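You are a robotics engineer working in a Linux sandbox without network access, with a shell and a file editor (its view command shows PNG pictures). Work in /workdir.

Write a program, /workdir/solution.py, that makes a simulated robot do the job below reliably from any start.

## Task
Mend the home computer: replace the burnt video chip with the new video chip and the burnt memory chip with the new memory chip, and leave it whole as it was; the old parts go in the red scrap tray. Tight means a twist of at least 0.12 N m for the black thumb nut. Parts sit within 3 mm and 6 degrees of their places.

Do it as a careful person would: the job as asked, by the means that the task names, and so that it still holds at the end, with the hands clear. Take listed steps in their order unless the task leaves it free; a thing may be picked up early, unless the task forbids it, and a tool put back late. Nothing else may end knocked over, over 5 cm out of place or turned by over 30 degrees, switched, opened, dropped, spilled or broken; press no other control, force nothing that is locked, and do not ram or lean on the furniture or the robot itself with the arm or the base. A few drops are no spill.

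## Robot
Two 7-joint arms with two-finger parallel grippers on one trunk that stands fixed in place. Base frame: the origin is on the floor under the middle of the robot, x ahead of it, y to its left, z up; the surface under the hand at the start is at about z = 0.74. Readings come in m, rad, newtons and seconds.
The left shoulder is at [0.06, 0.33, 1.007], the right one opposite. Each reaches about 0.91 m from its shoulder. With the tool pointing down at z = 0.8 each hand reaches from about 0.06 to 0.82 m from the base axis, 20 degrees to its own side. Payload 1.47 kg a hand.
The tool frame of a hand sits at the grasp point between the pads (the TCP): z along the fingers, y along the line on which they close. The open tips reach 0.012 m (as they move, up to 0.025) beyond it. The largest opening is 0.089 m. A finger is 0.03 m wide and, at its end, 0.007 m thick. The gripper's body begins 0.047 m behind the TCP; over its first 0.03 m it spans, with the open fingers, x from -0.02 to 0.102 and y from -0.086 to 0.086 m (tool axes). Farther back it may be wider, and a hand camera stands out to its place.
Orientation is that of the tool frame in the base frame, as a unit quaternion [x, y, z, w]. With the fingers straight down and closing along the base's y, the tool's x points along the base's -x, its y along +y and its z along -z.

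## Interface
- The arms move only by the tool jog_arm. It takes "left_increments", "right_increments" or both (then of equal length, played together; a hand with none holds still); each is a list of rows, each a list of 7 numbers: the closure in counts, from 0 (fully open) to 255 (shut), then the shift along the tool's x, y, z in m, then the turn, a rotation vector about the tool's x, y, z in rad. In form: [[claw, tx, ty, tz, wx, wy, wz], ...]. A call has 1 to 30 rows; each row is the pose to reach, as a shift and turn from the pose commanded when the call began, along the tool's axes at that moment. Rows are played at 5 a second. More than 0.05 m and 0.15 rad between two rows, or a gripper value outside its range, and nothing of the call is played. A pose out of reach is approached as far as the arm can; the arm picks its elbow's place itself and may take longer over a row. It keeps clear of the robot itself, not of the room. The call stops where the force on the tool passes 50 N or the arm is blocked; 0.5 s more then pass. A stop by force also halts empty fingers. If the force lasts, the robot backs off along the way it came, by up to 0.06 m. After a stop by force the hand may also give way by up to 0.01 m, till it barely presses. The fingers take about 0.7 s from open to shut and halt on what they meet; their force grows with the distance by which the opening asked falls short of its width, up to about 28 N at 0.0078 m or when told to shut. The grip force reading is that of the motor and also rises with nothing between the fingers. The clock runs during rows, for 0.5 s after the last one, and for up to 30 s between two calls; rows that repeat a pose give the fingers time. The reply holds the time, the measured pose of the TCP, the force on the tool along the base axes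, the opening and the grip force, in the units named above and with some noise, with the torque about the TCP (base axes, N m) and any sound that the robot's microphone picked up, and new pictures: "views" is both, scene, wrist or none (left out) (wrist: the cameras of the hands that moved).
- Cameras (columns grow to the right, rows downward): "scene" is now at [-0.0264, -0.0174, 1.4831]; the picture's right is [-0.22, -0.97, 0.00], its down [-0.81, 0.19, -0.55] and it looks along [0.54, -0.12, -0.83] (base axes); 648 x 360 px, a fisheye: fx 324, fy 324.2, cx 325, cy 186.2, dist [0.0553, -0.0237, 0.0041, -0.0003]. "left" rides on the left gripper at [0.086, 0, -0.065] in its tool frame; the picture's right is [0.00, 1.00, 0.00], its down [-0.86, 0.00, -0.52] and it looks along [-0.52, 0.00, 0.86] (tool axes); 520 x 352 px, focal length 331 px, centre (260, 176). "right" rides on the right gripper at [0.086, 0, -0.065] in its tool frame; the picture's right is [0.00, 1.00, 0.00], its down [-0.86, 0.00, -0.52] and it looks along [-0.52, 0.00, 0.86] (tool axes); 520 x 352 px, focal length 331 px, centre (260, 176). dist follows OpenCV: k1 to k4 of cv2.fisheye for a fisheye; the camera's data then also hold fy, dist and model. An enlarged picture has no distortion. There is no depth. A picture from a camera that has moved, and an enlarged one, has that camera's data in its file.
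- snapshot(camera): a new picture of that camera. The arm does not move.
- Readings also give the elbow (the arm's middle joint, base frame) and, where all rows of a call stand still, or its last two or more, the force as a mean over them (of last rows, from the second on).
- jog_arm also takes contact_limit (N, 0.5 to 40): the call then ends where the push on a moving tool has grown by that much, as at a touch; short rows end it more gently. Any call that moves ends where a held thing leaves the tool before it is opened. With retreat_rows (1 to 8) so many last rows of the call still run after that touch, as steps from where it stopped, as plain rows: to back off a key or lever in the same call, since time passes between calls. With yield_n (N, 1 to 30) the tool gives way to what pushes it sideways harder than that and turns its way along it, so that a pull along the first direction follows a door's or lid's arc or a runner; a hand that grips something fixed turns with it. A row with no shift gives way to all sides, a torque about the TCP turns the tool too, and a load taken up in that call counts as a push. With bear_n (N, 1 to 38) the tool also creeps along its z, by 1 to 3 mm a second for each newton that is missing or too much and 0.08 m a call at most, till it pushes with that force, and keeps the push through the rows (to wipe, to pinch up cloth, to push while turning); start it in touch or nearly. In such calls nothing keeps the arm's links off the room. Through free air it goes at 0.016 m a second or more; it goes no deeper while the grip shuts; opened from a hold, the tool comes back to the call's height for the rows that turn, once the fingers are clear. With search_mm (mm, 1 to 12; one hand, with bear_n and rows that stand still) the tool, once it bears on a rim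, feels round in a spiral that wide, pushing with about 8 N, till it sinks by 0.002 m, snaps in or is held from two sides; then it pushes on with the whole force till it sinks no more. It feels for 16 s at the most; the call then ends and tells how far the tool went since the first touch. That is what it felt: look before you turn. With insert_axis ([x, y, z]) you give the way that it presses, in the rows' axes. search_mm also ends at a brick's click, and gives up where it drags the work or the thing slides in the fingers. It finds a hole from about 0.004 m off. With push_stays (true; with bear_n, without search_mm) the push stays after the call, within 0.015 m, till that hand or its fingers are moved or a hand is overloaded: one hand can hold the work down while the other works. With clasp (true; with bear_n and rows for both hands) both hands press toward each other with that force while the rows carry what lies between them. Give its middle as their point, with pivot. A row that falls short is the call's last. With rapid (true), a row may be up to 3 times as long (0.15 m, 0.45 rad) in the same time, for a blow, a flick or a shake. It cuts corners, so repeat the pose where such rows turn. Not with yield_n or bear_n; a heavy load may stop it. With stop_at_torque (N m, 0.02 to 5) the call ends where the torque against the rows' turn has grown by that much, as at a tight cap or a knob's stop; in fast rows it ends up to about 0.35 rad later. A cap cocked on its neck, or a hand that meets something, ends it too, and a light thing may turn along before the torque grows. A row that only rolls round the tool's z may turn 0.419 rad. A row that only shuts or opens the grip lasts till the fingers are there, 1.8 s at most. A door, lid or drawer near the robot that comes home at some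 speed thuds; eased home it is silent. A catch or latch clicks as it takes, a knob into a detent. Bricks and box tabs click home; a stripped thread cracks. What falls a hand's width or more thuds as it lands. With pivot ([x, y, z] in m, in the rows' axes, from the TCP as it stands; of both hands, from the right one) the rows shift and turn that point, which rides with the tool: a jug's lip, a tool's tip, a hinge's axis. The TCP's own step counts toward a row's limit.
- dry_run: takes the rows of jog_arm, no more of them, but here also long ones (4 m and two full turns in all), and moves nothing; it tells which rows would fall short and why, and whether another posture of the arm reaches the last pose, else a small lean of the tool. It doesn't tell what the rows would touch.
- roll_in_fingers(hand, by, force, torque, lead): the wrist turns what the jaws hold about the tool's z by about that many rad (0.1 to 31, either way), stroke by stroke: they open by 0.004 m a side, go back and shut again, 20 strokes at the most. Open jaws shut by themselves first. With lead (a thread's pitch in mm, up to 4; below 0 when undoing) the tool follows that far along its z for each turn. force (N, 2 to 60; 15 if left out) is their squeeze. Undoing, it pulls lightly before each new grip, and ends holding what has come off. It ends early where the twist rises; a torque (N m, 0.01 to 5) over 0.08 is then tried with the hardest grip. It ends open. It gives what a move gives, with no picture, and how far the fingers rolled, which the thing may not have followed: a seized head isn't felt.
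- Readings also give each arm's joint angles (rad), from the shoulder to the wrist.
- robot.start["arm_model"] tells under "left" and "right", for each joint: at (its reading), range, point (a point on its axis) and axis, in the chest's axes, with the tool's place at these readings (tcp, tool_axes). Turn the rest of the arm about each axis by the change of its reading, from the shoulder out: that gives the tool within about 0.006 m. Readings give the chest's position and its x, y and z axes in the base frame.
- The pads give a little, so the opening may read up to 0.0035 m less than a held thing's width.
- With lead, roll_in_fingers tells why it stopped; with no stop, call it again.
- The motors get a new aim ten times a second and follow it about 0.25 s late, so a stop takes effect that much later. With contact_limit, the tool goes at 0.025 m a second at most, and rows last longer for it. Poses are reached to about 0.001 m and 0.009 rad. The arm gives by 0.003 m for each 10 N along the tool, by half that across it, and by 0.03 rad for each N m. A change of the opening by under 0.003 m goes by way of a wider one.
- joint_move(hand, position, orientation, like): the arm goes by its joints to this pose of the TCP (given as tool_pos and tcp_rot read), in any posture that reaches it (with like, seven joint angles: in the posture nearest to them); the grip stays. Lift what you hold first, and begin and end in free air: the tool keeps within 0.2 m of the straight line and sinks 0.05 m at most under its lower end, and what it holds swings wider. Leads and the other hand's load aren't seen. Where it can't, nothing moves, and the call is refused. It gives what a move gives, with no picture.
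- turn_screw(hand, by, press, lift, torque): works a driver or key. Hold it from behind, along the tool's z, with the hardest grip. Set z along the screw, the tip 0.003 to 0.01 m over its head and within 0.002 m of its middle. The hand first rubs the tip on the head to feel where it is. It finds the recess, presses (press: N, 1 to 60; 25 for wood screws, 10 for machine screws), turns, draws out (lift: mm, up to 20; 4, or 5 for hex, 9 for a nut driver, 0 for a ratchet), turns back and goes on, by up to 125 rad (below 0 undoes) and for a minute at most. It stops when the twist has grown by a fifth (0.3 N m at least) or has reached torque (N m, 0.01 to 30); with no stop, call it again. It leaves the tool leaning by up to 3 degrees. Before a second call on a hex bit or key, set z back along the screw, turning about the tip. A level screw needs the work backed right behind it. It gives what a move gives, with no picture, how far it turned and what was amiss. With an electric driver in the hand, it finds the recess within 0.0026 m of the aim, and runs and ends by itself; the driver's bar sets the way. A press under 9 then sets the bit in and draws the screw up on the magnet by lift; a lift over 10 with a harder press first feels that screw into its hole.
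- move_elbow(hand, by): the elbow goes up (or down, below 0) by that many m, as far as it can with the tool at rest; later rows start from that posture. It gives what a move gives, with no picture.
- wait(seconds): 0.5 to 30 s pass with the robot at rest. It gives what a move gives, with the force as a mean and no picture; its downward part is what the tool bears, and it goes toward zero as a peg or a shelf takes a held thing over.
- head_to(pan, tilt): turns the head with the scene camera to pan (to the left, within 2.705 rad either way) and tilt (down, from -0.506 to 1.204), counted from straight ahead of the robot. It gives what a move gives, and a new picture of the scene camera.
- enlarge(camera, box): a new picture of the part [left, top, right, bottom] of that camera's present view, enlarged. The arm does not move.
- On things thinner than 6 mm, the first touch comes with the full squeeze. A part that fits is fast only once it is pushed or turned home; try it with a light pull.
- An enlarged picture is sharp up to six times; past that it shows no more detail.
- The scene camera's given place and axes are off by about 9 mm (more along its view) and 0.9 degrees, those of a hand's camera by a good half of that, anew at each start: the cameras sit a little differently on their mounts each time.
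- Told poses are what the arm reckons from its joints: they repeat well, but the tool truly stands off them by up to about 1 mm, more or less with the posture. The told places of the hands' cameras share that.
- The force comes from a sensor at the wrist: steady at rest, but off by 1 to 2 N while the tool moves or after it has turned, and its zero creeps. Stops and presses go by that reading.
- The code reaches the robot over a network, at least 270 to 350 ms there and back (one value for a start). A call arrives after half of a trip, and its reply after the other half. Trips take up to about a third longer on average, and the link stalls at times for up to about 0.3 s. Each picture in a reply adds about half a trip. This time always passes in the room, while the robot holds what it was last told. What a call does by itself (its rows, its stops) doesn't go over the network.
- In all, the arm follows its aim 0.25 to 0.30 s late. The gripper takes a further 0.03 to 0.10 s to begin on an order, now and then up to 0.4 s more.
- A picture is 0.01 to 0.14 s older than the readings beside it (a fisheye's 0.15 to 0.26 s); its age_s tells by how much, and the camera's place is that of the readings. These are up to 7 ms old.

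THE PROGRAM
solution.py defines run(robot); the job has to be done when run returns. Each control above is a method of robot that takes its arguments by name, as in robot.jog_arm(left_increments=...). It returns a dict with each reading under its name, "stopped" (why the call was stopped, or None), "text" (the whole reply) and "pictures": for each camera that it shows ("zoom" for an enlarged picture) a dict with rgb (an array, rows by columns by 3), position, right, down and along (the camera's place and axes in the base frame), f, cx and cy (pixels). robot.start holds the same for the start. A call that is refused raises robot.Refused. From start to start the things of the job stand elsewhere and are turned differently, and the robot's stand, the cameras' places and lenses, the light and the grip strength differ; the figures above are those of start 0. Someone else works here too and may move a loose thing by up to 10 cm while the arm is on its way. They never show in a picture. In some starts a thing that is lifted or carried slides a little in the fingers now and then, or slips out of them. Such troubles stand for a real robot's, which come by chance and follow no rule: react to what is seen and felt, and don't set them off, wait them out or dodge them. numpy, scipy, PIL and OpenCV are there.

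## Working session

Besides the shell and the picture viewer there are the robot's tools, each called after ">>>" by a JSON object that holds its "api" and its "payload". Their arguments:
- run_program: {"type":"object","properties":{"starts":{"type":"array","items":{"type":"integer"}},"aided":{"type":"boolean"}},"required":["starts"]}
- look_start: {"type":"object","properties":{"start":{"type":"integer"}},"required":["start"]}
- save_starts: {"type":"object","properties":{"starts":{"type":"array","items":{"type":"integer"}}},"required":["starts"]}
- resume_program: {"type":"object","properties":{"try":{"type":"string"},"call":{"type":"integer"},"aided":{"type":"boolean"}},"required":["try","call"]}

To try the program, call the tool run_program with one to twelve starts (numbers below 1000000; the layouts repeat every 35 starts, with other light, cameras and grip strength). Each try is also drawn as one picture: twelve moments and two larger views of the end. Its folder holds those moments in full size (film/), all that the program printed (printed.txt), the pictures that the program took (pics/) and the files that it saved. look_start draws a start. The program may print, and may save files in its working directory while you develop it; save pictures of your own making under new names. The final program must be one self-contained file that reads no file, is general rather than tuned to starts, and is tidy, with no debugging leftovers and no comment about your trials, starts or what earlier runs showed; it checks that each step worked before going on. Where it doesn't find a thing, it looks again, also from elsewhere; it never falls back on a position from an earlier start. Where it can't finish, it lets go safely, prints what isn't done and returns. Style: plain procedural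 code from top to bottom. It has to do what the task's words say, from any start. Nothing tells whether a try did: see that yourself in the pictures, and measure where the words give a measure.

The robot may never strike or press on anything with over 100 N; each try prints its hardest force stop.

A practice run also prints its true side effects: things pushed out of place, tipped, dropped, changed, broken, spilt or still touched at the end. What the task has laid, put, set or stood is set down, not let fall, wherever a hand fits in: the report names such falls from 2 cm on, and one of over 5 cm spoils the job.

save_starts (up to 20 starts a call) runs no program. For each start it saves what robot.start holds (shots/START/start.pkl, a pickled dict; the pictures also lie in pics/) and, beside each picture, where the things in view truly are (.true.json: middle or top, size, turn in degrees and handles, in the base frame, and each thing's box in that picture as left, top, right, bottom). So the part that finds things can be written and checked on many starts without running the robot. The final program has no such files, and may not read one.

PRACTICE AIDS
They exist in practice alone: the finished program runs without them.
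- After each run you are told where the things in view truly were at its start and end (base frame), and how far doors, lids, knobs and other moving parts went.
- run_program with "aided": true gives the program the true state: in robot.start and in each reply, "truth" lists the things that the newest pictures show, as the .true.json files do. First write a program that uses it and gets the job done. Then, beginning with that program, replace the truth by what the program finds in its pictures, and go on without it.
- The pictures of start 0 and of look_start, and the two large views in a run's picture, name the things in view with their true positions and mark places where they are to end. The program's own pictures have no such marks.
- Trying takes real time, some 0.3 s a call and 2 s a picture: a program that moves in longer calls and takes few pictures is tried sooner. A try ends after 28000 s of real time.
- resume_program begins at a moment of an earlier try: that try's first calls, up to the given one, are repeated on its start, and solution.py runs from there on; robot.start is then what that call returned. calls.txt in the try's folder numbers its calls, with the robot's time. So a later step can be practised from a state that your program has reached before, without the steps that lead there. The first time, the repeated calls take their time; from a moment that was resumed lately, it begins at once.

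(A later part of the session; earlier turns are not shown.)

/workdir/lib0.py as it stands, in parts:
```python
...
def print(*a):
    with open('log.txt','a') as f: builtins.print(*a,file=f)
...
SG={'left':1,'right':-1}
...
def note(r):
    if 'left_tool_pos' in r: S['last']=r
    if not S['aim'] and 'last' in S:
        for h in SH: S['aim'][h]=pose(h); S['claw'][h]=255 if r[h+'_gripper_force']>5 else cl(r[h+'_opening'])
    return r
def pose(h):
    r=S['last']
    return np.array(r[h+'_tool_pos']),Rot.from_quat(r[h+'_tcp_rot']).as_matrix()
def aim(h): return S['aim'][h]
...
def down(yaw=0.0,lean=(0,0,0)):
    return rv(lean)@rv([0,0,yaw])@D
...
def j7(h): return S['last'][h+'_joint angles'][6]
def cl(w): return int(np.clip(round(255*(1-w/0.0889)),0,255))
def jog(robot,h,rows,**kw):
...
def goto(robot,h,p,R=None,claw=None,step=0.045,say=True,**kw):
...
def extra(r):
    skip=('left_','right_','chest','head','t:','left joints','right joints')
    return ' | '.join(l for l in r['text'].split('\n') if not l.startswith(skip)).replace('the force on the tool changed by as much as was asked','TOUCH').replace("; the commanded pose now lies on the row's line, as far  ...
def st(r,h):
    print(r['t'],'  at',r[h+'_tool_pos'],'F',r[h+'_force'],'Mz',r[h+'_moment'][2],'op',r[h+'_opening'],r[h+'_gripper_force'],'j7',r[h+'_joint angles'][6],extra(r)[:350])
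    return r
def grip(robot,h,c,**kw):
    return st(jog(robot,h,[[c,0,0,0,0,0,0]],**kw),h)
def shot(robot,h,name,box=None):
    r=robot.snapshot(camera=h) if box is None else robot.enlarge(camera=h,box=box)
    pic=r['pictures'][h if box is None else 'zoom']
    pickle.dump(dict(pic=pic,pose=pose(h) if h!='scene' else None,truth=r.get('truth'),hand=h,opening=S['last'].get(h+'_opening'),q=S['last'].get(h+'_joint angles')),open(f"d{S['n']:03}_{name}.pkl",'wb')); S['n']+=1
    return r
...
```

View /workdir/tmp/b.png

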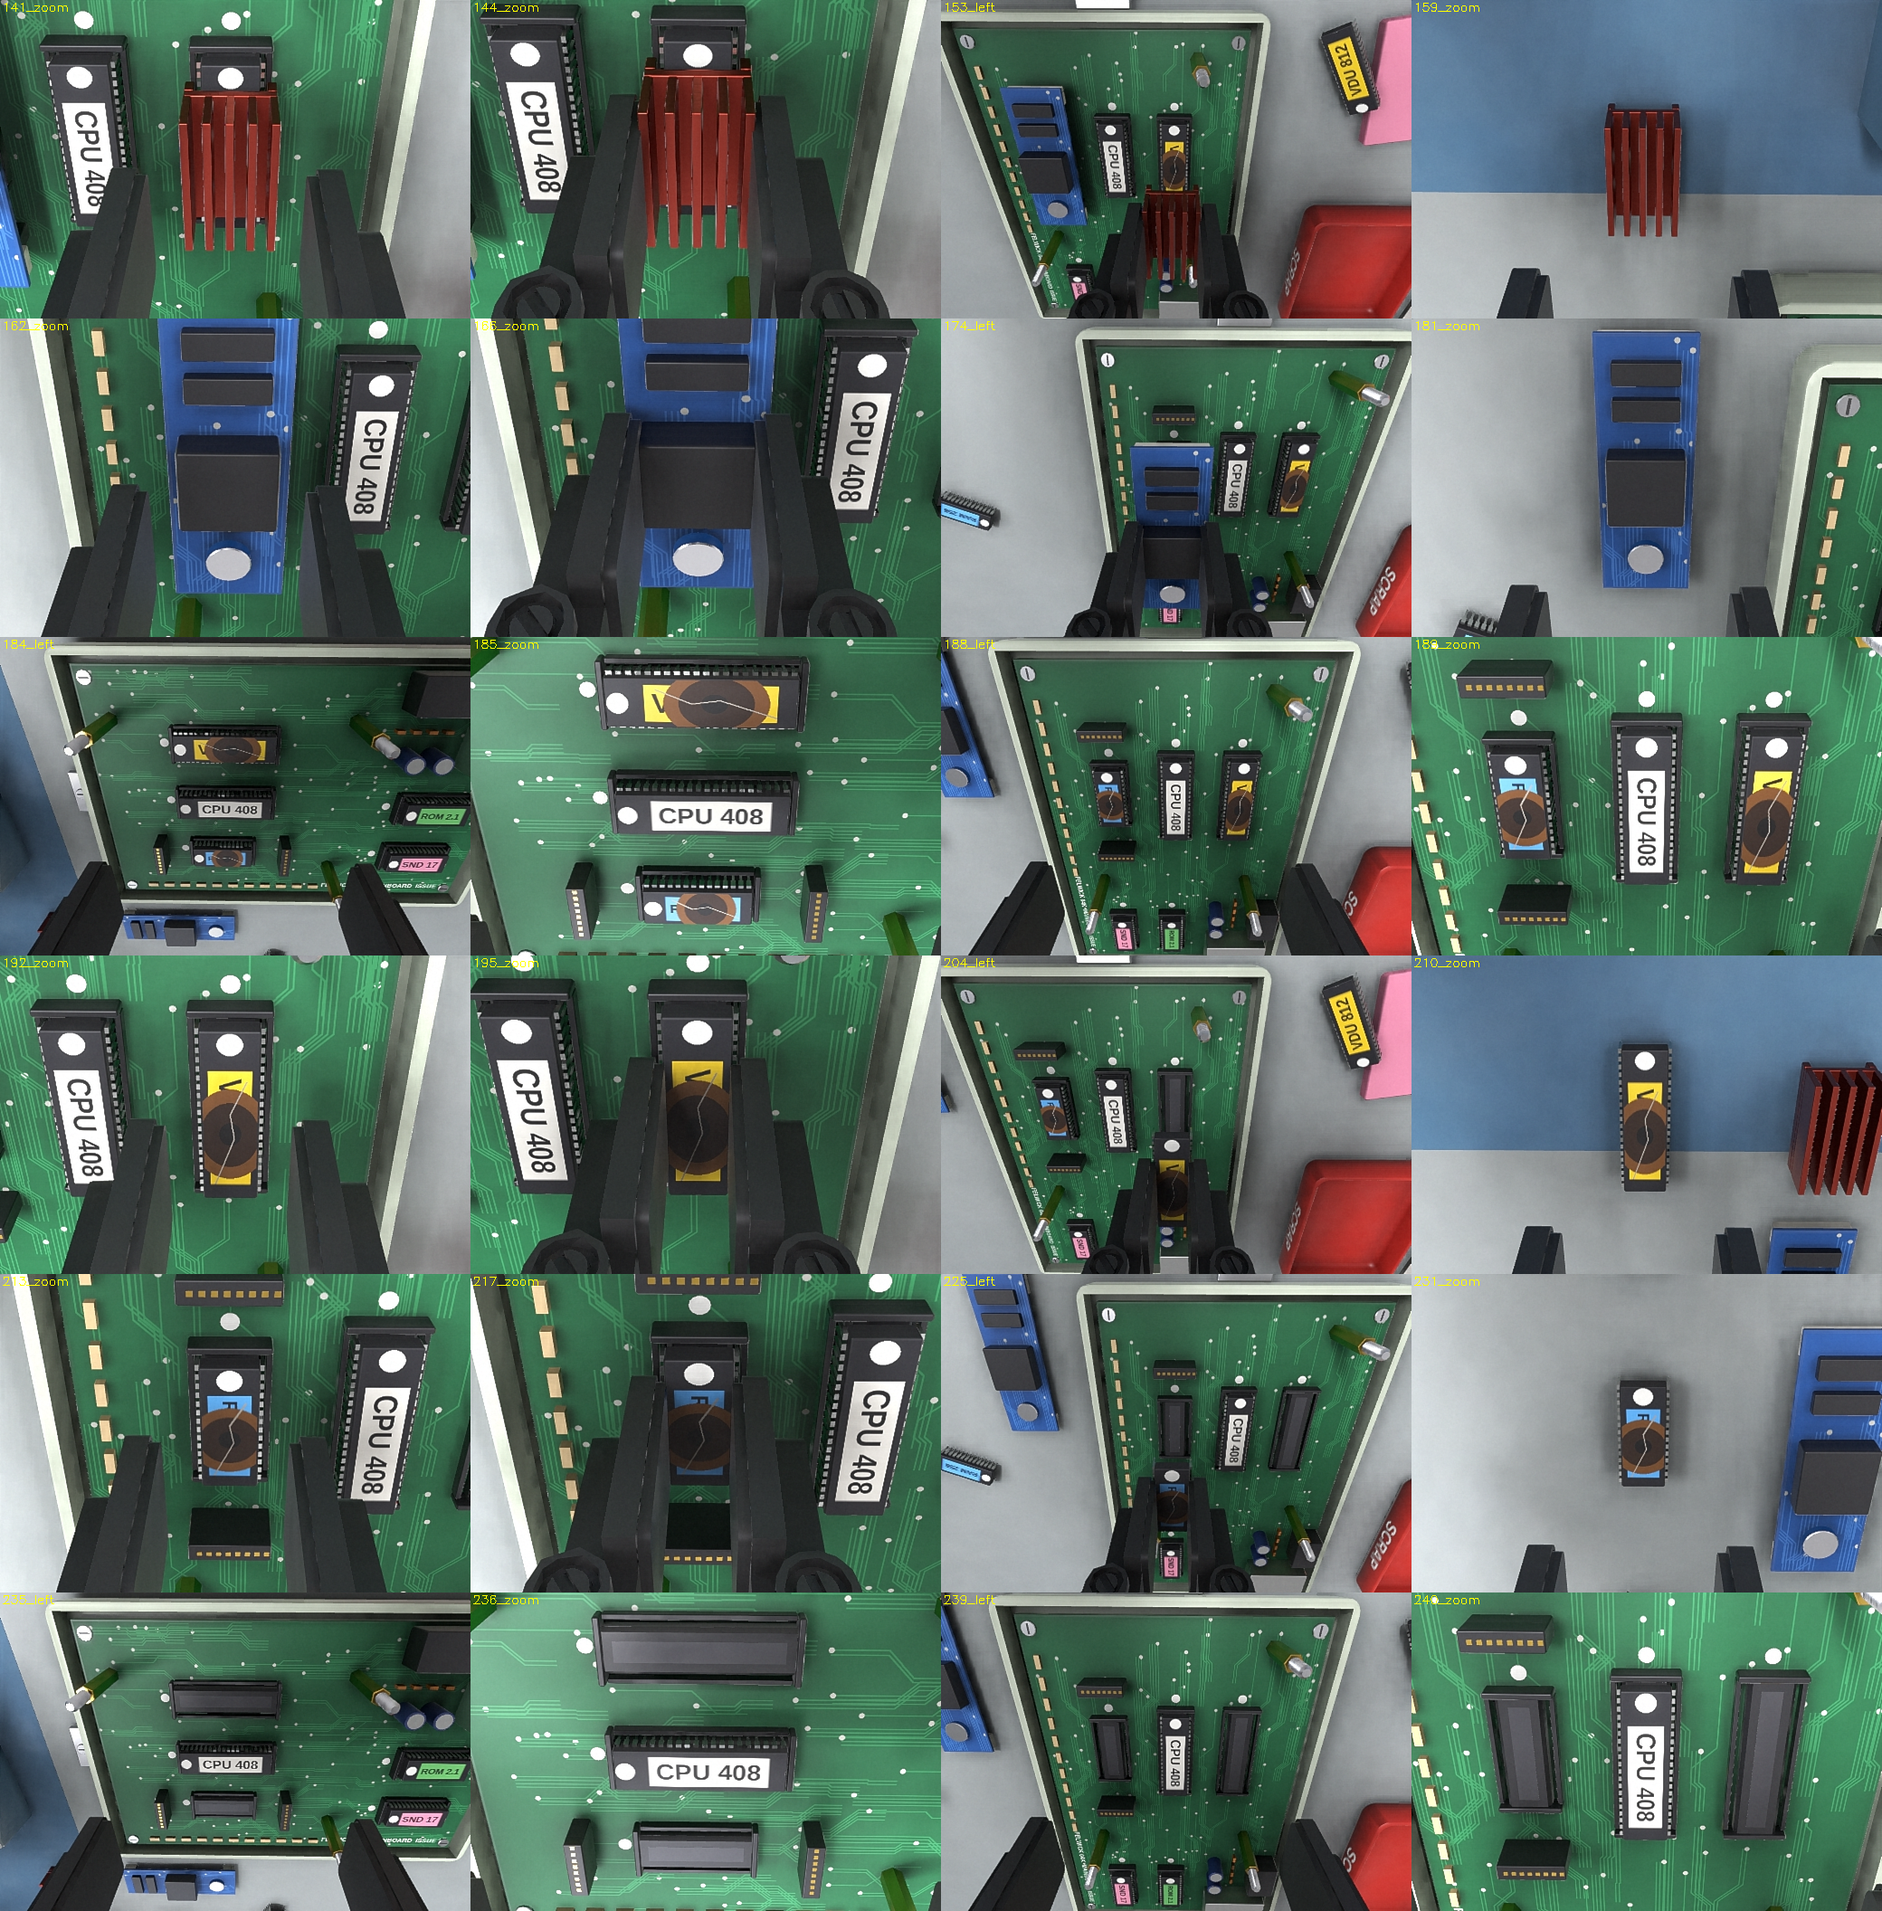

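```bash
cd /workdir; cat >> lib0.py <<'E'
def tr(r,*names):
    for t in r['truth']:
        if any(n in t['name'] for n in names): print('     ',t['name'],t.get('centre'),t['yaw'],t.get('tilt'),t.get('foot_top_z'))
E
cat lib0.py > solution.py; cat >> solution.py <<'E'
def run(robot):
    r=note(robot.start); r=note(robot.wait(seconds=0.5))
    h='left'; c=np.array([0.565,0.018,0]); R=down(-np.pi/2)
    parts=(('heat',[0.036,0.004,0.790],0.022,[0.44,0.15,0.772]),('clock',[-0.035,0.004,0.7935],0.024,[0.44,0.06,0.7725]),('burnt vid',[0.036,0.004,0.7825],0.016,None),('burnt mem',[-0.035,0.006,0.7825],0.016,None))
    for name,d,w,q in parts:
        print(name)
        p=c+d
        goto(robot,h,[*p[:2],0.84],R,claw=cl(w+0.01),say=0)
        goto(robot,h,p+[0,0,0.01],R,say=0)
        r=goto(robot,h,p,R,contact_limit=4,say=0)
        grip(robot,h,255)
        for dx,dy,da in ((0,0,0),(1,0,0),(2,0,0),(0,1,0),(0,2,0),(0,3,0),(0,0,3),(0,0,0)):
            r=goto(robot,h,aim(h)[0]*[1,1,0]+[0,0,p[2]+0.012],say=0,step=0.004); print('    pull:',extra(r), '   next',dx,dy,da)
            R2=down(-np.pi/2+np.radians(da))
            goto(robot,h,p+[dx/1000,dy/1000,0.012],R2,say=0)
            for lim in (3,15):
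                r=goto(robot,h,p+[dx/1000,dy/1000,-0.008],R2,contact_limit=lim,say=0)
                print('       ',lim,np.round((pose(h)[0]-p)*1000,1),r[h+'_force'],extra(r).replace('stopped in row 1 (left hand): ',''))
        if q is None:
            grip(robot,h,cl(w+0.01)); goto(robot,h,[*p[:2],0.84],R,say=0); r=shot(robot,h,'x'); tr(r,name); continue
        q=np.array(q)
        goto(robot,h,[*p[:2],0.84],R,step=0.01,say=0)
        goto(robot,h,[*q[:2],0.84],R,say=0)
        goto(robot,h,q+[0,0,0.01],R,say=0)
        goto(robot,h,q-[0,0,0.005],R,contact_limit=3,say=0)
        grip(robot,h,cl(w+0.015))
        goto(robot,h,[*q[:2],0.84],R,say=0)
    for name,d,w,q in parts[:2]:
        p=c+d; q=np.array(q)
        goto(robot,h,[*q[:2],0.84],R,say=0,claw=cl(w+0.015))
        goto(robot,h,q,R,say=0)
        grip(robot,h,255)
        goto(robot,h,[*q[:2],0.84],R,say=0)
        goto(robot,h,[*p[:2],0.84],R,say=0)
        goto(robot,h,p+[0,0,0.01],R,say=0)
        goto(robot,h,p-[0,0,0.01],R,contact_limit=20)
        grip(robot,h,cl(w+0.01)); goto(robot,h,[*p[:2],0.84],R,say=0); r=shot(robot,h,'x'); tr(r,name)
    print('shield')
    q=np.array([0.5663,0.2387,0.799])
    goto(robot,h,q+[0,0,0.05],R,say=0); goto(robot,h,q,R,say=0); grip(robot,h,255)
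    goto(robot,h,q+[0,0,0.07],R,say=0); goto(robot,h,c+[0,0,0.87],R,say=0)
    p=c+[0,0,0.8112]
    for dx,dy,da in ((0,0,0),(1,0,0),(2,0,0),(-2,0,0),(0,1,0),(0,2,0),(0,-2,0),(0,0,1),(0,0,0)):
        R2=down(-np.pi/2+np.radians(da))
        goto(robot,h,aim(h)[0]*[1,1,0]+[0,0,p[2]+0.02],say=0,step=0.01)
        goto(robot,h,p+[dx/1000,dy/1000,0.02],R2,say=0)
        r=goto(robot,h,p+[dx/1000,dy/1000,-0.008],R2,contact_limit=6,say=0)
        print('       ',dx,dy,da,np.round((pose(h)[0]-p)*1000,1),r[h+'_force'],r[h+'_moment'],extra(r).replace('stopped in row 1 (left hand): ',''))
    grip(robot,h,140); goto(robot,h,p+[0,0,0.05],R,say=0);r=shot(robot,h,'x'); tr(r,'shield')
    print('nut')
    q=np.array([0.4,0.251,0.768]); p=c+[0.048,0.062,0.811]
    goto(robot,h,q+[0,0,0.09],R,say=0); goto(robot,h,q,R,say=0); grip(robot,h,255)
    goto(robot,h,q+[0,0,0.09],R,say=0); goto(robot,h,p+[0,0,0.045],R,say=0)
    for dx,dy in ((0,0),(1,0),(2,0),(3,0),(0,2),(0,-2),(0,0)):
        goto(robot,h,aim(h)[0]*[1,1,0]+[0,0,p[2]+0.02],say=0,step=0.01)
        goto(robot,h,p+[dx/1000,dy/1000,0.02],R,say=0)
        r=goto(robot,h,p+[dx/1000,dy/1000,-0.00],R,contact_limit=4,say=0)
        print('       ',dx,dy,np.round((pose(h)[0]-p)*1000,1),r[h+'_force'],r[h+'_moment'],extra(r).replace('stopped in row 1 (left hand): ',''))
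    z=pose(h)[0][2]-0.001
    for k in range(10):
        p0,R0=aim(h)
        if k:
            back=2.8-SG[h]*j7(h); m=int(np.ceil(back/0.415)); o=cl(0.029)
            jog(robot,h,[[o,0,0,0,0,0,0]]+[[o,0,0,0,0,0,-back*(i+1)/m] for i in range(m)]+[[255,0,0,0,0,0,-back]])
        by=SG[h]*j7(h)+2.8; m=int(np.ceil(by/0.415))
        r=st(jog(robot,h,[[255,0,0,(0.0007+0.001*(k==0))*(i+1)/m,0,0,by*(i+1)/m] for i in range(m)],stop_at_torque=0.17),h)
        if r['stopped']: break
    st(note(robot.wait(seconds=0.5)),h)
    r=shot(robot,h,'x'); tr(r,'nut')
    for i in range(5):
        r=st(jog(robot,h,[[255,0,0,0,0,0,0.05]]),h)
    r=shot(robot,h,'x'); tr(r,'nut')
    grip(robot,h,140)
E
```

```text
(no output)
```

>>> {"api": "resume_program", "payload": {"try": "runs/007_start3", "call": 105, "aided": true}}

```text
start 3: the program ran to its end; ended at 701 s after 266 calls; force stops 0; side effects: none; picture: runs/010_start3/film.png
truly, at the start (base frame, m): tin shield middle [0.565, 0.018, 0.777], turned -90.0 degrees; new video chip middle [0.696, 0.074, 0.748], turned 123.0 degrees; new memory chip middle [0.385, -0.014, 0.745], turned 155.0 degrees; sound chip middle [0.527, -0.096, 0.758], turned -90.0 degrees; system chip middle [0.563, -0.096, 0.758], turned -90.0 degrees; black thumb nut middle [0.613, 0.08, 0.791], turned -90.0 degrees; black thumb nut middle [0.613, -0.044, 0.791], turned -90.0 degrees; black thumb nut middle [0.517, -0.044, 0.791], turned -90.0 degrees; scrap top [0.74, -0.085, 0.744], turned -90.0 degrees; control panel middle [0.59, -0.285, 0.753], turned 0.0 degrees; panel rest middle [0.59, -0.285, 0.746], turned 0.0 degrees; arcade stick case middle [0.565, -0.53, 0.771], turned -90.0 degrees; lever unit middle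 [0.725, -0.405, 0.781], turned -90.0 degrees; chip pad middle [0.75, 0.069, 0.744], turned -81.0 degrees; dust washer middle [0.76, -0.325, 0.751], turned 90.0 degrees
truly, at the end (base frame, m): tin shield middle [0.565, 0.018, 0.777], turned -90.0 degrees; new video chip middle [0.696, 0.074, 0.748], turned 123.0 degrees; new memory chip middle [0.385, -0.014, 0.745], turned 155.0 degrees; sound chip middle [0.527, -0.096, 0.758], turned -90.0 degrees; system chip middle [0.563, -0.096, 0.758], turned -90.0 degrees; black thumb nut middle [0.613, 0.08, 0.791], turned -156.0 degrees; black thumb nut middle [0.4, 0.3, 0.748], turned -66.0 degrees; scrap top [0.74, -0.085, 0.744], turned -90.0 degrees; chip pad middle [0.75, 0.069, 0.744], turned -81.0 degrees; red scrap tray middle [0.74, -0.085, 0.751], turned -90.0 degrees; arcade stick case middle [0.565, -0.53, 0.771], turned -90.0 degrees; home computer leaflet middle [0.912, -0.09, 0.873], turned -92.0 degrees; control panel middle [0.59, -0.285, 0.753], turned 0.0 degrees; panel rest middle [0.59, -0.285, 0.746], turned 0.0 degrees; dust washer middle [0.76, -0.325, 0.751], turned 90.0 degrees; lever unit middle [0.725, -0.405, 0.781], turned -90.0 degrees
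```

```bash
cd /workdir; d=$(ls -d runs/* | tail -1); echo $d; cut -c1-260 $d/log.txt | sed 's/j7 [-0-9.]*//; s/  */ /g'
```

```text
runs/010_start3
heat
287.9 at [0.601, 0.0226, 0.7903] F [0.0, 0.3, 0.1] Mz 0.0 op 0.0221 28.3 
 pull: heard: pop next 0 0 0
 3 [-0.1 0.4 0.5] [0.3, -0.6, -1.5] heard: snap | TOUCH
 15 [-0.1 0.4 0.5] [-0.1, 0.4, -0.1] TOUCH
 pull: heard: pop next 1 0 0
 3 [0.1 0.6 0.4] [-2.0, 0.9, 0.1] heard: snap | TOUCH
 15 [0.1 0.6 0.4] [-2.9, 0.9, 0.7] TOUCH
 pull: heard: pop next 2 0 0
 3 [2.1 0.7 4.1] [0.1, 0.0, 0.7] TOUCH
 15 [2.3 0.7 3.9] [0.0, 0.3, 0.2] TOUCH
 pull: next 0 1 0
 3 [-0.1 0.7 0.1] [-0.2, -0.4, -1.7] heard: snap | TOUCH
 15 [-0.1 0.7 0.1] [-4.1, 2.3, 10.3] 
 pull: heard: pop next 0 2 0
 3 [-0.1 0.7 0.1] [0.4, -2.9, -1.5] heard: snap | TOUCH
 15 [-0.1 0.7 0.1] [-4.2, 0.1, 10.6] 
 pull: heard: pop next 0 3 0
 3 [-0.1 1.9 -0.1] [0.8, -2.0, -0.1] heard: snap | TOUCH
 15 [0. 0.5 0. ] [-4.0, -0.2, 12.2] 
 pull: heard: pop next 0 0 3
 3 [0.3 0.6 1.7] [-0.1, -0.2, 0.3] TOUCH
 15 [0.5 0.4 1.6] [0.3, 0.3, 1.1] TOUCH
 pull: next 0 0 0
 3 [0.2 0.5 0.1] [-1.7, 0.6, -0.1] heard: snap | TOUCH
 15 [0.2 0.5 0.1] [-6.0, 4.7, 11.2] 
344.3 at [0.44, 0.1501, 0.7716] F [-0.1, -0.1, 0.1] Mz 0.0 op 0.0367 0.0 
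clock
350.9 at [0.5301, 0.0225, 0.7936] F [0.9, -0.2, 0.5] Mz -0.03 op 0.024 27.4 
 pull: heard: pop next 0 0 0
 3 [0. 0.5 0.3] [0.3, -0.4, -2.3] heard: snap | TOUCH
 15 [0. 0.5 0.3] [-0.5, 0.5, -0.1] TOUCH
 pull: heard: pop next 1 0 0
 3 [ 1.5 -0.2 4.8] [0.0, 0.0, -0.1] TOUCH
 15 [ 1.7 -0.2 4.7] [-0.3, 0.3, 0.3] TOUCH
 pull: next 2 0 0
 3 [ 2.6 -0.2 5. ] [-0.1, 0.5, 0.2] TOUCH
 15 [ 2.6 -0.2 4.6] [-0.1, 0.2, -0.1] TOUCH
 pull: next 0 1 0
 3 [0.3 0.9 4.8] [0.4, -2.4, -0.4] TOUCH
 15 [-0.1 0.4 -0.3] [-1.7, -0.6, 0.5] heard: snap | TOUCH
 pull: heard: pop next 0 2 0
 3 [-0.2 1.2 4.6] [0.9, -3.2, -1.0] TOUCH
 15 [-0.2 0.4 -0.3] [0.5, -2.7, -0.2] heard: snap | TOUCH
 pull: heard: pop next 0 3 0
 3 [-0.1 3.4 4.4] [-0.6, 0.0, 0.7] TOUCH
 15 [0.1 3.3 3.3] [0.3, -0.2, -0.1] TOUCH
 pull: next 0 0 3
 3 [0. 0.5 5.3] [-0.3, -0.2, 0.0] TOUCH
 15 [ 0.6 -0.2 4.4] [0.3, 0.2, 0.3] TOUCH
 pull: next 0 0 0
 3 [ 0.6 -0.1 3.8] [-0.4, 0.5, 0.8] TOUCH
 15 [0.4 0.2 2.7] [-0.4, 0.1, -0.3] TOUCH
404.9 at [0.4397, 0.0595, 0.772] F [0.0, -0.1, -0.2] Mz 0.0 op 0.0389 0.1 
burnt vid
412.1 at [0.601, 0.0226, 0.7827] F [-0.7, 0.2, 0.5] Mz -0.01 op 0.0161 28.5 
 pull: heard: pop next 0 0 0
 3 [0.1 0.4 0.3] [0.5, -0.8, -1.8] heard: snap | TOUCH
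 15 [0.1 0.4 0.3] [-0.4, 0.8, 0.1] TOUCH
 pull: heard: pop next 1 0 0
 3 [-0.2 0.5 0.3] [-2.2, 0.1, -4.4] heard: snap | TOUCH
 15 [-0.2 0.6 0.3] [-7.1, 4.0, 7.6] 
 pull: heard: pop next 2 0 0
 3 [2. 0.3 4.4] [-0.5, 0.0, 0.3] TOUCH
 15 [ 2.7 -0.5 4.3] [-0.1, 0.2, 0.5] TOUCH
 pull: next 0 1 0
 3 [-0.1 0.6 1. ] [0.5, -1.2, -2.9] heard: snap | TOUCH
 15 [-0.3 0.3 1.9] [-5.0, 2.6, 11.5] 
 pull: heard: pop next 0 2 0
 3 [-0.3 0.4 1.9] [1.8, -3.2, -1.0] heard: snap | TOUCH
 15 [-0.3 0.4 1.9] [-0.9, -2.4, 0.2] TOUCH
 pull: heard: pop next 0 3 0
 3 [0.4 4. 6.8] [-0.1, -0.1, 0.4] TOUCH
 15 [0.6 3.1 6.9] [0.1, 0.4, 0.9] TOUCH
 pull: next 0 0 3
 3 [0.6 0.4 6.1] [0.1, 0.1, 0.6] TOUCH
 15 [1.1 0.4 6. ] [0.1, 0.0, 0.2] TOUCH
 pull: next 0 0 0
 3 [0.1 0.5 2.1] [-0.1, -0.5, -4.7] heard: snap | TOUCH
 15 [0.1 0.4 2.1] [-0.3, 0.4, -0.3] TOUCH
460.2 at [0.6011, 0.0225, 0.7845] F [-0.1, 0.1, -0.2] Mz 0.0 op 0.026 0.1 
 burnt video chip [0.601, 0.022, 0.758] -90.0 0 [0.753, 0.762]
burnt mem
467.1 at [0.5299, 0.0242, 0.7815] F [0.4, -0.1, 0.0] Mz 0.0 op 0.0161 28.0 
 pull: heard: pop next 0 0 0
 3 [ 0.1 0.2 -1. ] [0.0, 0.0, -0.4] heard: snap | TOUCH
 15 [ 0.1 0.2 -1. ] [-4.3, 4.9, 11.3] 
 pull: heard: pop next 1 0 0
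 3 [1.4 0.1 3.1] [-0.3, -0.2, -0.2] TOUCH
 15 [ 0.1 0.2 -0.7] [-2.3, -0.2, 1.0] heard: snap | TOUCH
 pull: heard: pop next 2 0 0
 3 [ 1.8 -0.4 3.1] [0.2, -0.2, 0.6] TOUCH
 15 [ 2.6 -0.3 2.9] [-0.1, -0.4, 0.0] TOUCH
 pull: next 0 1 0
 3 [-0.1 0.3 -1.5] [0.0, -0.1, 0.2] heard: snap | TOUCH
 15 [-0.1 0.3 -1.6] [-3.0, 2.4, 10.4] 
 pull: heard: pop next 0 2 0
 3 [0.4 2.4 3.2] [0.3, -0.1, -0.2] TOUCH
 15 [ 0. 0.9 -1.2] [-2.8, 2.5, 10.9] heard: snap
 pull: heard: pop next 0 3 0
 3 [0.4 3.4 3.1] [-0.2, 0.5, 0.2] TOUCH
 15 [0.8 3.2 2.8] [-0.3, 0.2, 0.8] TOUCH
 pull: next 0 0 3
 3 [ 0. -1. 1.9] [-0.2, -0.4, -0.1] TOUCH
 15 [ 0. -0.4 0.9] [-0.7, 1.2, 1.4] TOUCH
 pull: next 0 0 0
 3 [-0.5 0. -1.7] [-0.2, -0.2, 0.4] TOUCH
 15 [-0.1 0.1 -1.7] [-4.0, 4.5, 11.6] 
516.3 at [0.5298, 0.0241, 0.7807] F [-0.3, 0.0, -0.2] Mz 0.0 op 0.026 0.2 
 burnt memory chip [0.53, 0.024, 0.757] -90.0 0 [0.753, 0.762]
522.8 at [0.4399, 0.1502, 0.7718] F [-0.1, 0.1, -0.1] Mz 0.0 op 0.0221 28.1 
529.2 l goto [0.601 0.022 0.78 ] err [-0.1 0.8 10.3] 0.36 F [-0.5, 0.7, 0.7] op 0.0221 28.2 heard: snap | stopped in row 1 (left hand): TOUCH
530.5 at [0.6009, 0.0228, 0.7903] F [0.1, -0.2, 0.0] Mz 0.0 op 0.0319 0.1 
 heat sink [0.601, 0.022, 0.767] -90.0 0 [0.758, 0.776]
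536.8 at [0.4399, 0.0602, 0.7717] F [0.1, -0.1, 0.1] Mz 0.0 op 0.024 27.9 
542.8 l goto [0.53 0.022 0.7835] err [0.1 1. 9.2] 0.32 F [-0.6, 0.3, 1.2] op 0.024 28.2 heard: snap | stopped in row 1 (left hand): TOUCH
544.1 at [0.5303, 0.022, 0.7926] F [-0.2, 0.1, 0.1] Mz -0.01 op 0.034 0.0 
 clock board [0.53, 0.024, 0.769] -90.0 0 [0.761, 0.776]
shield
551.0 at [0.5664, 0.2387, 0.7986] F [0.0, 0.4, 0.5] Mz 0.01 op 0.004 26.3 
 0 0 0 [ 0.6 0. -0.2] [0.2, -0.2, 0.1] [0.03, 0.05, 0.0] TOUCH
 1 0 0 [ 0.9 -0.6 -0.2] [-0.5, 0.5, 0.3] [-0.1, 0.03, -0.02] TOUCH
 2 0 0 [ 2.6 0.2 12.9] [-0.1, 0.1, 0.6] [0.02, -0.02, -0.02] TOUCH
 -2 0 0 [-1.2 0.4 10.5] [1.8, 0.4, -1.6] [0.03, -0.05, 0.01] TOUCH
 0 1 0 [ 0.1 0.9 -0.1] [0.1, -0.4, -0.1] [-0.01, 0.01, 0.0] TOUCH
 0 2 0 [ 0.2 2.7 13.1] [0.0, -0.2, -1.1] [0.03, -0.01, 0.0] TOUCH
 0 -2 0 [ 0.5 -0.7 12.4] [0.3, 0.5, -1.2] [-0.06, 0.05, 0.0] TOUCH
 0 0 1 [ 0.3 -0.1 -0.3] [-0.7, 0.8, 0.1] [-0.02, -0.03, -0.06] TOUCH
 0 0 0 [ 0.2 0.2 -0.1] [0.0, -0.4, 0.3] [0.01, -0.04, -0.01] TOUCH
596.5 at [0.5652, 0.0183, 0.8111] F [0.0, 0.0, 0.1] Mz 0.0 op 0.04 0.1 
 tin shield [0.565, 0.018, 0.777] -90.0 0 [0.752, 0.801]
nut
603.5 at [0.3998, 0.2515, 0.7682] F [-0.2, 0.1, 0.3] Mz 0.0 op 0.0184 27.5 
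 0 0 [-0.2 0.9 4.9] [0.2, 0.1, 1.0] [0.02, 0.01, -0.02] TOUCH
 1 0 [ 1.6 0.5 11.5] [-0.2, 0.1, 0.8] [0.0, -0.01, 0.0] TOUCH
 2 0 [ 2.5 0.7 11.6] [0.2, 0.2, 0.6] [-0.07, 0.02, 0.01] TOUCH
 3 0 [ 3.4 0.6 11.6] [0.1, -0.2, 0.7] [-0.01, 0.01, 0.01] TOUCH
 0 2 [ 0.6 2.6 11.6] [0.0, 0.2, 0.5] [-0.01, 0.01, 0.01] TOUCH
 0 -2 [-0.4 -1.5 11.5] [0.1, 0.0, 0.6] [-0.01, -0.02, 0.0] TOUCH
 0 0 [0. 0.9 4.8] [0.2, 0.2, 0.7] [-0.02, 0.01, 0.01] TOUCH
638.4 at [0.6124, 0.0804, 0.815] F [-1.1, 2.1, 2.2] Mz -0.08 op 0.0184 28.1 
647.1 at [0.6131, 0.0802, 0.8133] F [-0.4, 1.4, 0.7] Mz -0.08 op 0.0184 28.1 
655.7 at [0.6132, 0.0803, 0.8122] F [-0.4, 0.8, 0.7] Mz -0.05 op 0.0187 27.9 
664.8 at [0.6128, 0.0804, 0.8124] F [-0.4, 1.5, 0.2] Mz -0.08 op 0.0187 27.7 
673.5 at [0.6129, 0.0804, 0.8117] F [-0.7, 1.8, 0.7] Mz -0.09 op 0.0187 27.9 
682.2 at [0.6132, 0.0806, 0.8106] F [-1.0, 1.6, 0.3] Mz -0.08 op 0.0187 27.6 
691.4 at [0.613, 0.0807, 0.8101] F [-0.5, 2.3, 0.4] Mz -0.08 op 0.0187 27.8 stopped in row 14 (left hand): the torque grew by the amount asked; the commanded pose is now the measured one
692.7 at [0.613, 0.0807, 0.8101] F [-1.1, 3.0, 0.7] Mz -0.04 op 0.0187 27.7 
 black thumb nut [0.613, 0.08, 0.791] -143.0 0 [0.783, 0.799]
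 black thumb nut [0.4, 0.3, 0.748] -66.0 0 [0.74, 0.756]
694.3 at [0.613, 0.0807, 0.8101] F [0.0, 1.8, 0.3] Mz 0.19 op 0.0187 28.0 
695.6 at [0.613, 0.0807, 0.8101] F [-0.1, 1.4, 0.2] Mz 0.16 op 0.0187 28.0 
696.7 at [0.6127, 0.0806, 0.8099] F [0.8, 2.0, 0.3] Mz 0.24 op 0.0187 28.2 
697.8 at [0.6127, 0.0806, 0.8099] F [-1.3, 3.2, 1.3] Mz 0.19 op 0.0187 28.0 
698.9 at [0.6128, 0.0806, 0.8099] F [-0.4, 3.2, 0.8] Mz 0.17 op 0.0187 28.0 
 black thumb nut [0.613, 0.08, 0.791] -156.0 0 [0.783, 0.799]
 black thumb nut [0.4, 0.3, 0.748] -66.0 0 [0.74, 0.756]
700.7 at [0.6127, 0.0806, 0.8098] F [0.1, 2.9, 0.3] Mz -0.09 op 0.0396 0.1 
```

```bash
cd /workdir
cat > rect.py <<'E'
import pickle,numpy as np,cv2,glob,sys
def rect(f,c,z,half=(0.035,0.035),res=1e-4):
    d=pickle.load(open(glob.glob(f)[0],'rb')); pic=d['pic']
    xs=np.arange(-half[0],half[0],res); ys=np.arange(-half[1],half[1],res)
    X,Y=np.meshgrid(xs,ys[::-1])   # part frame yaw -90: x=-yw, y=xw
    P=np.stack([c[0]+Y,c[1]-X,0*X+z],-1)-pic['position']; w=P@pic['along']
    im=cv2.remap(pic['rgb'][:,:,::-1].copy(),(pic['cx']-.5+pic['f']*(P@pic['right'])/w).astype('f4'),(pic['cy']-.5+pic['f']*(P@pic['down'])/w).astype('f4'),cv2.INTER_CUBIC)
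    im=(255*(im/255.)**0.7).astype('u1')
    for k in range(-20,21):
        u=int((k*0.01+half[0])/res); v=int((half[1]-k*0.01)/res)
        cv2.line(im,(u,0),(u,8),(0,0,255)); cv2.putText(im,str(k*10),(u-8,20),0,.35,(0,0,255))
        cv2.line(im,(0,v),(8,v),(0,0,255)); cv2.putText(im,str(k*10),(10,v+3),0,.35,(0,0,255))
    return im
if __name__=='__main__':
    print(*sorted(glob.glob('runs/009_start3/d*')),sep=' ')
    a=np.hstack([rect('runs/009_start3/d007*',(0.44,0.062),0.746,(0.05,0.025)),rect('runs/009_start3/d011*',(0.566,0.022),0.7625,(0.04,0.025))])
    b=np.hstack([rect('runs/007_start3/d013*',(0.566,0.239),0.771,(0.1,0.07),2e-4),rect('runs/009_start3/d008*',(0.545,-0.096),0.7625,(0.04,0.035))])
    cv2.imwrite('tmp/a.png',np.vstack([a,b]))
E
python3 rect.py
```

```text
runs/009_start3/d000_pre.pkl runs/009_start3/d001_grip.pkl runs/009_start3/d002_lifted.pkl runs/009_start3/d003_put.pkl runs/009_start3/d004_pre.pkl runs/009_start3/d005_grip.pkl runs/009_start3/d006_lifted.pkl runs/009_start3/d007_put.pkl runs/009_start3/d008_inside.pkl runs/009_start3/d009_in.pkl runs/009_start3/d010_inside.pkl runs/009_start3/d011_in.pkl runs/009_start3/d012_pre.pkl runs/009_start3/d013_grip.pkl runs/009_start3/d014_lifted.pkl runs/009_start3/d015_put.pkl runs/009_start3/d016_pre.pkl runs/009_start3/d017_grip.pkl runs/009_start3/d018_lifted.pkl runs/009_start3/d019_put.pkl runs/009_start3/d020_inside.pkl runs/009_start3/d021_in.pkl runs/009_start3/d022_inside.pkl runs/009_start3/d023_in.pkl
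```

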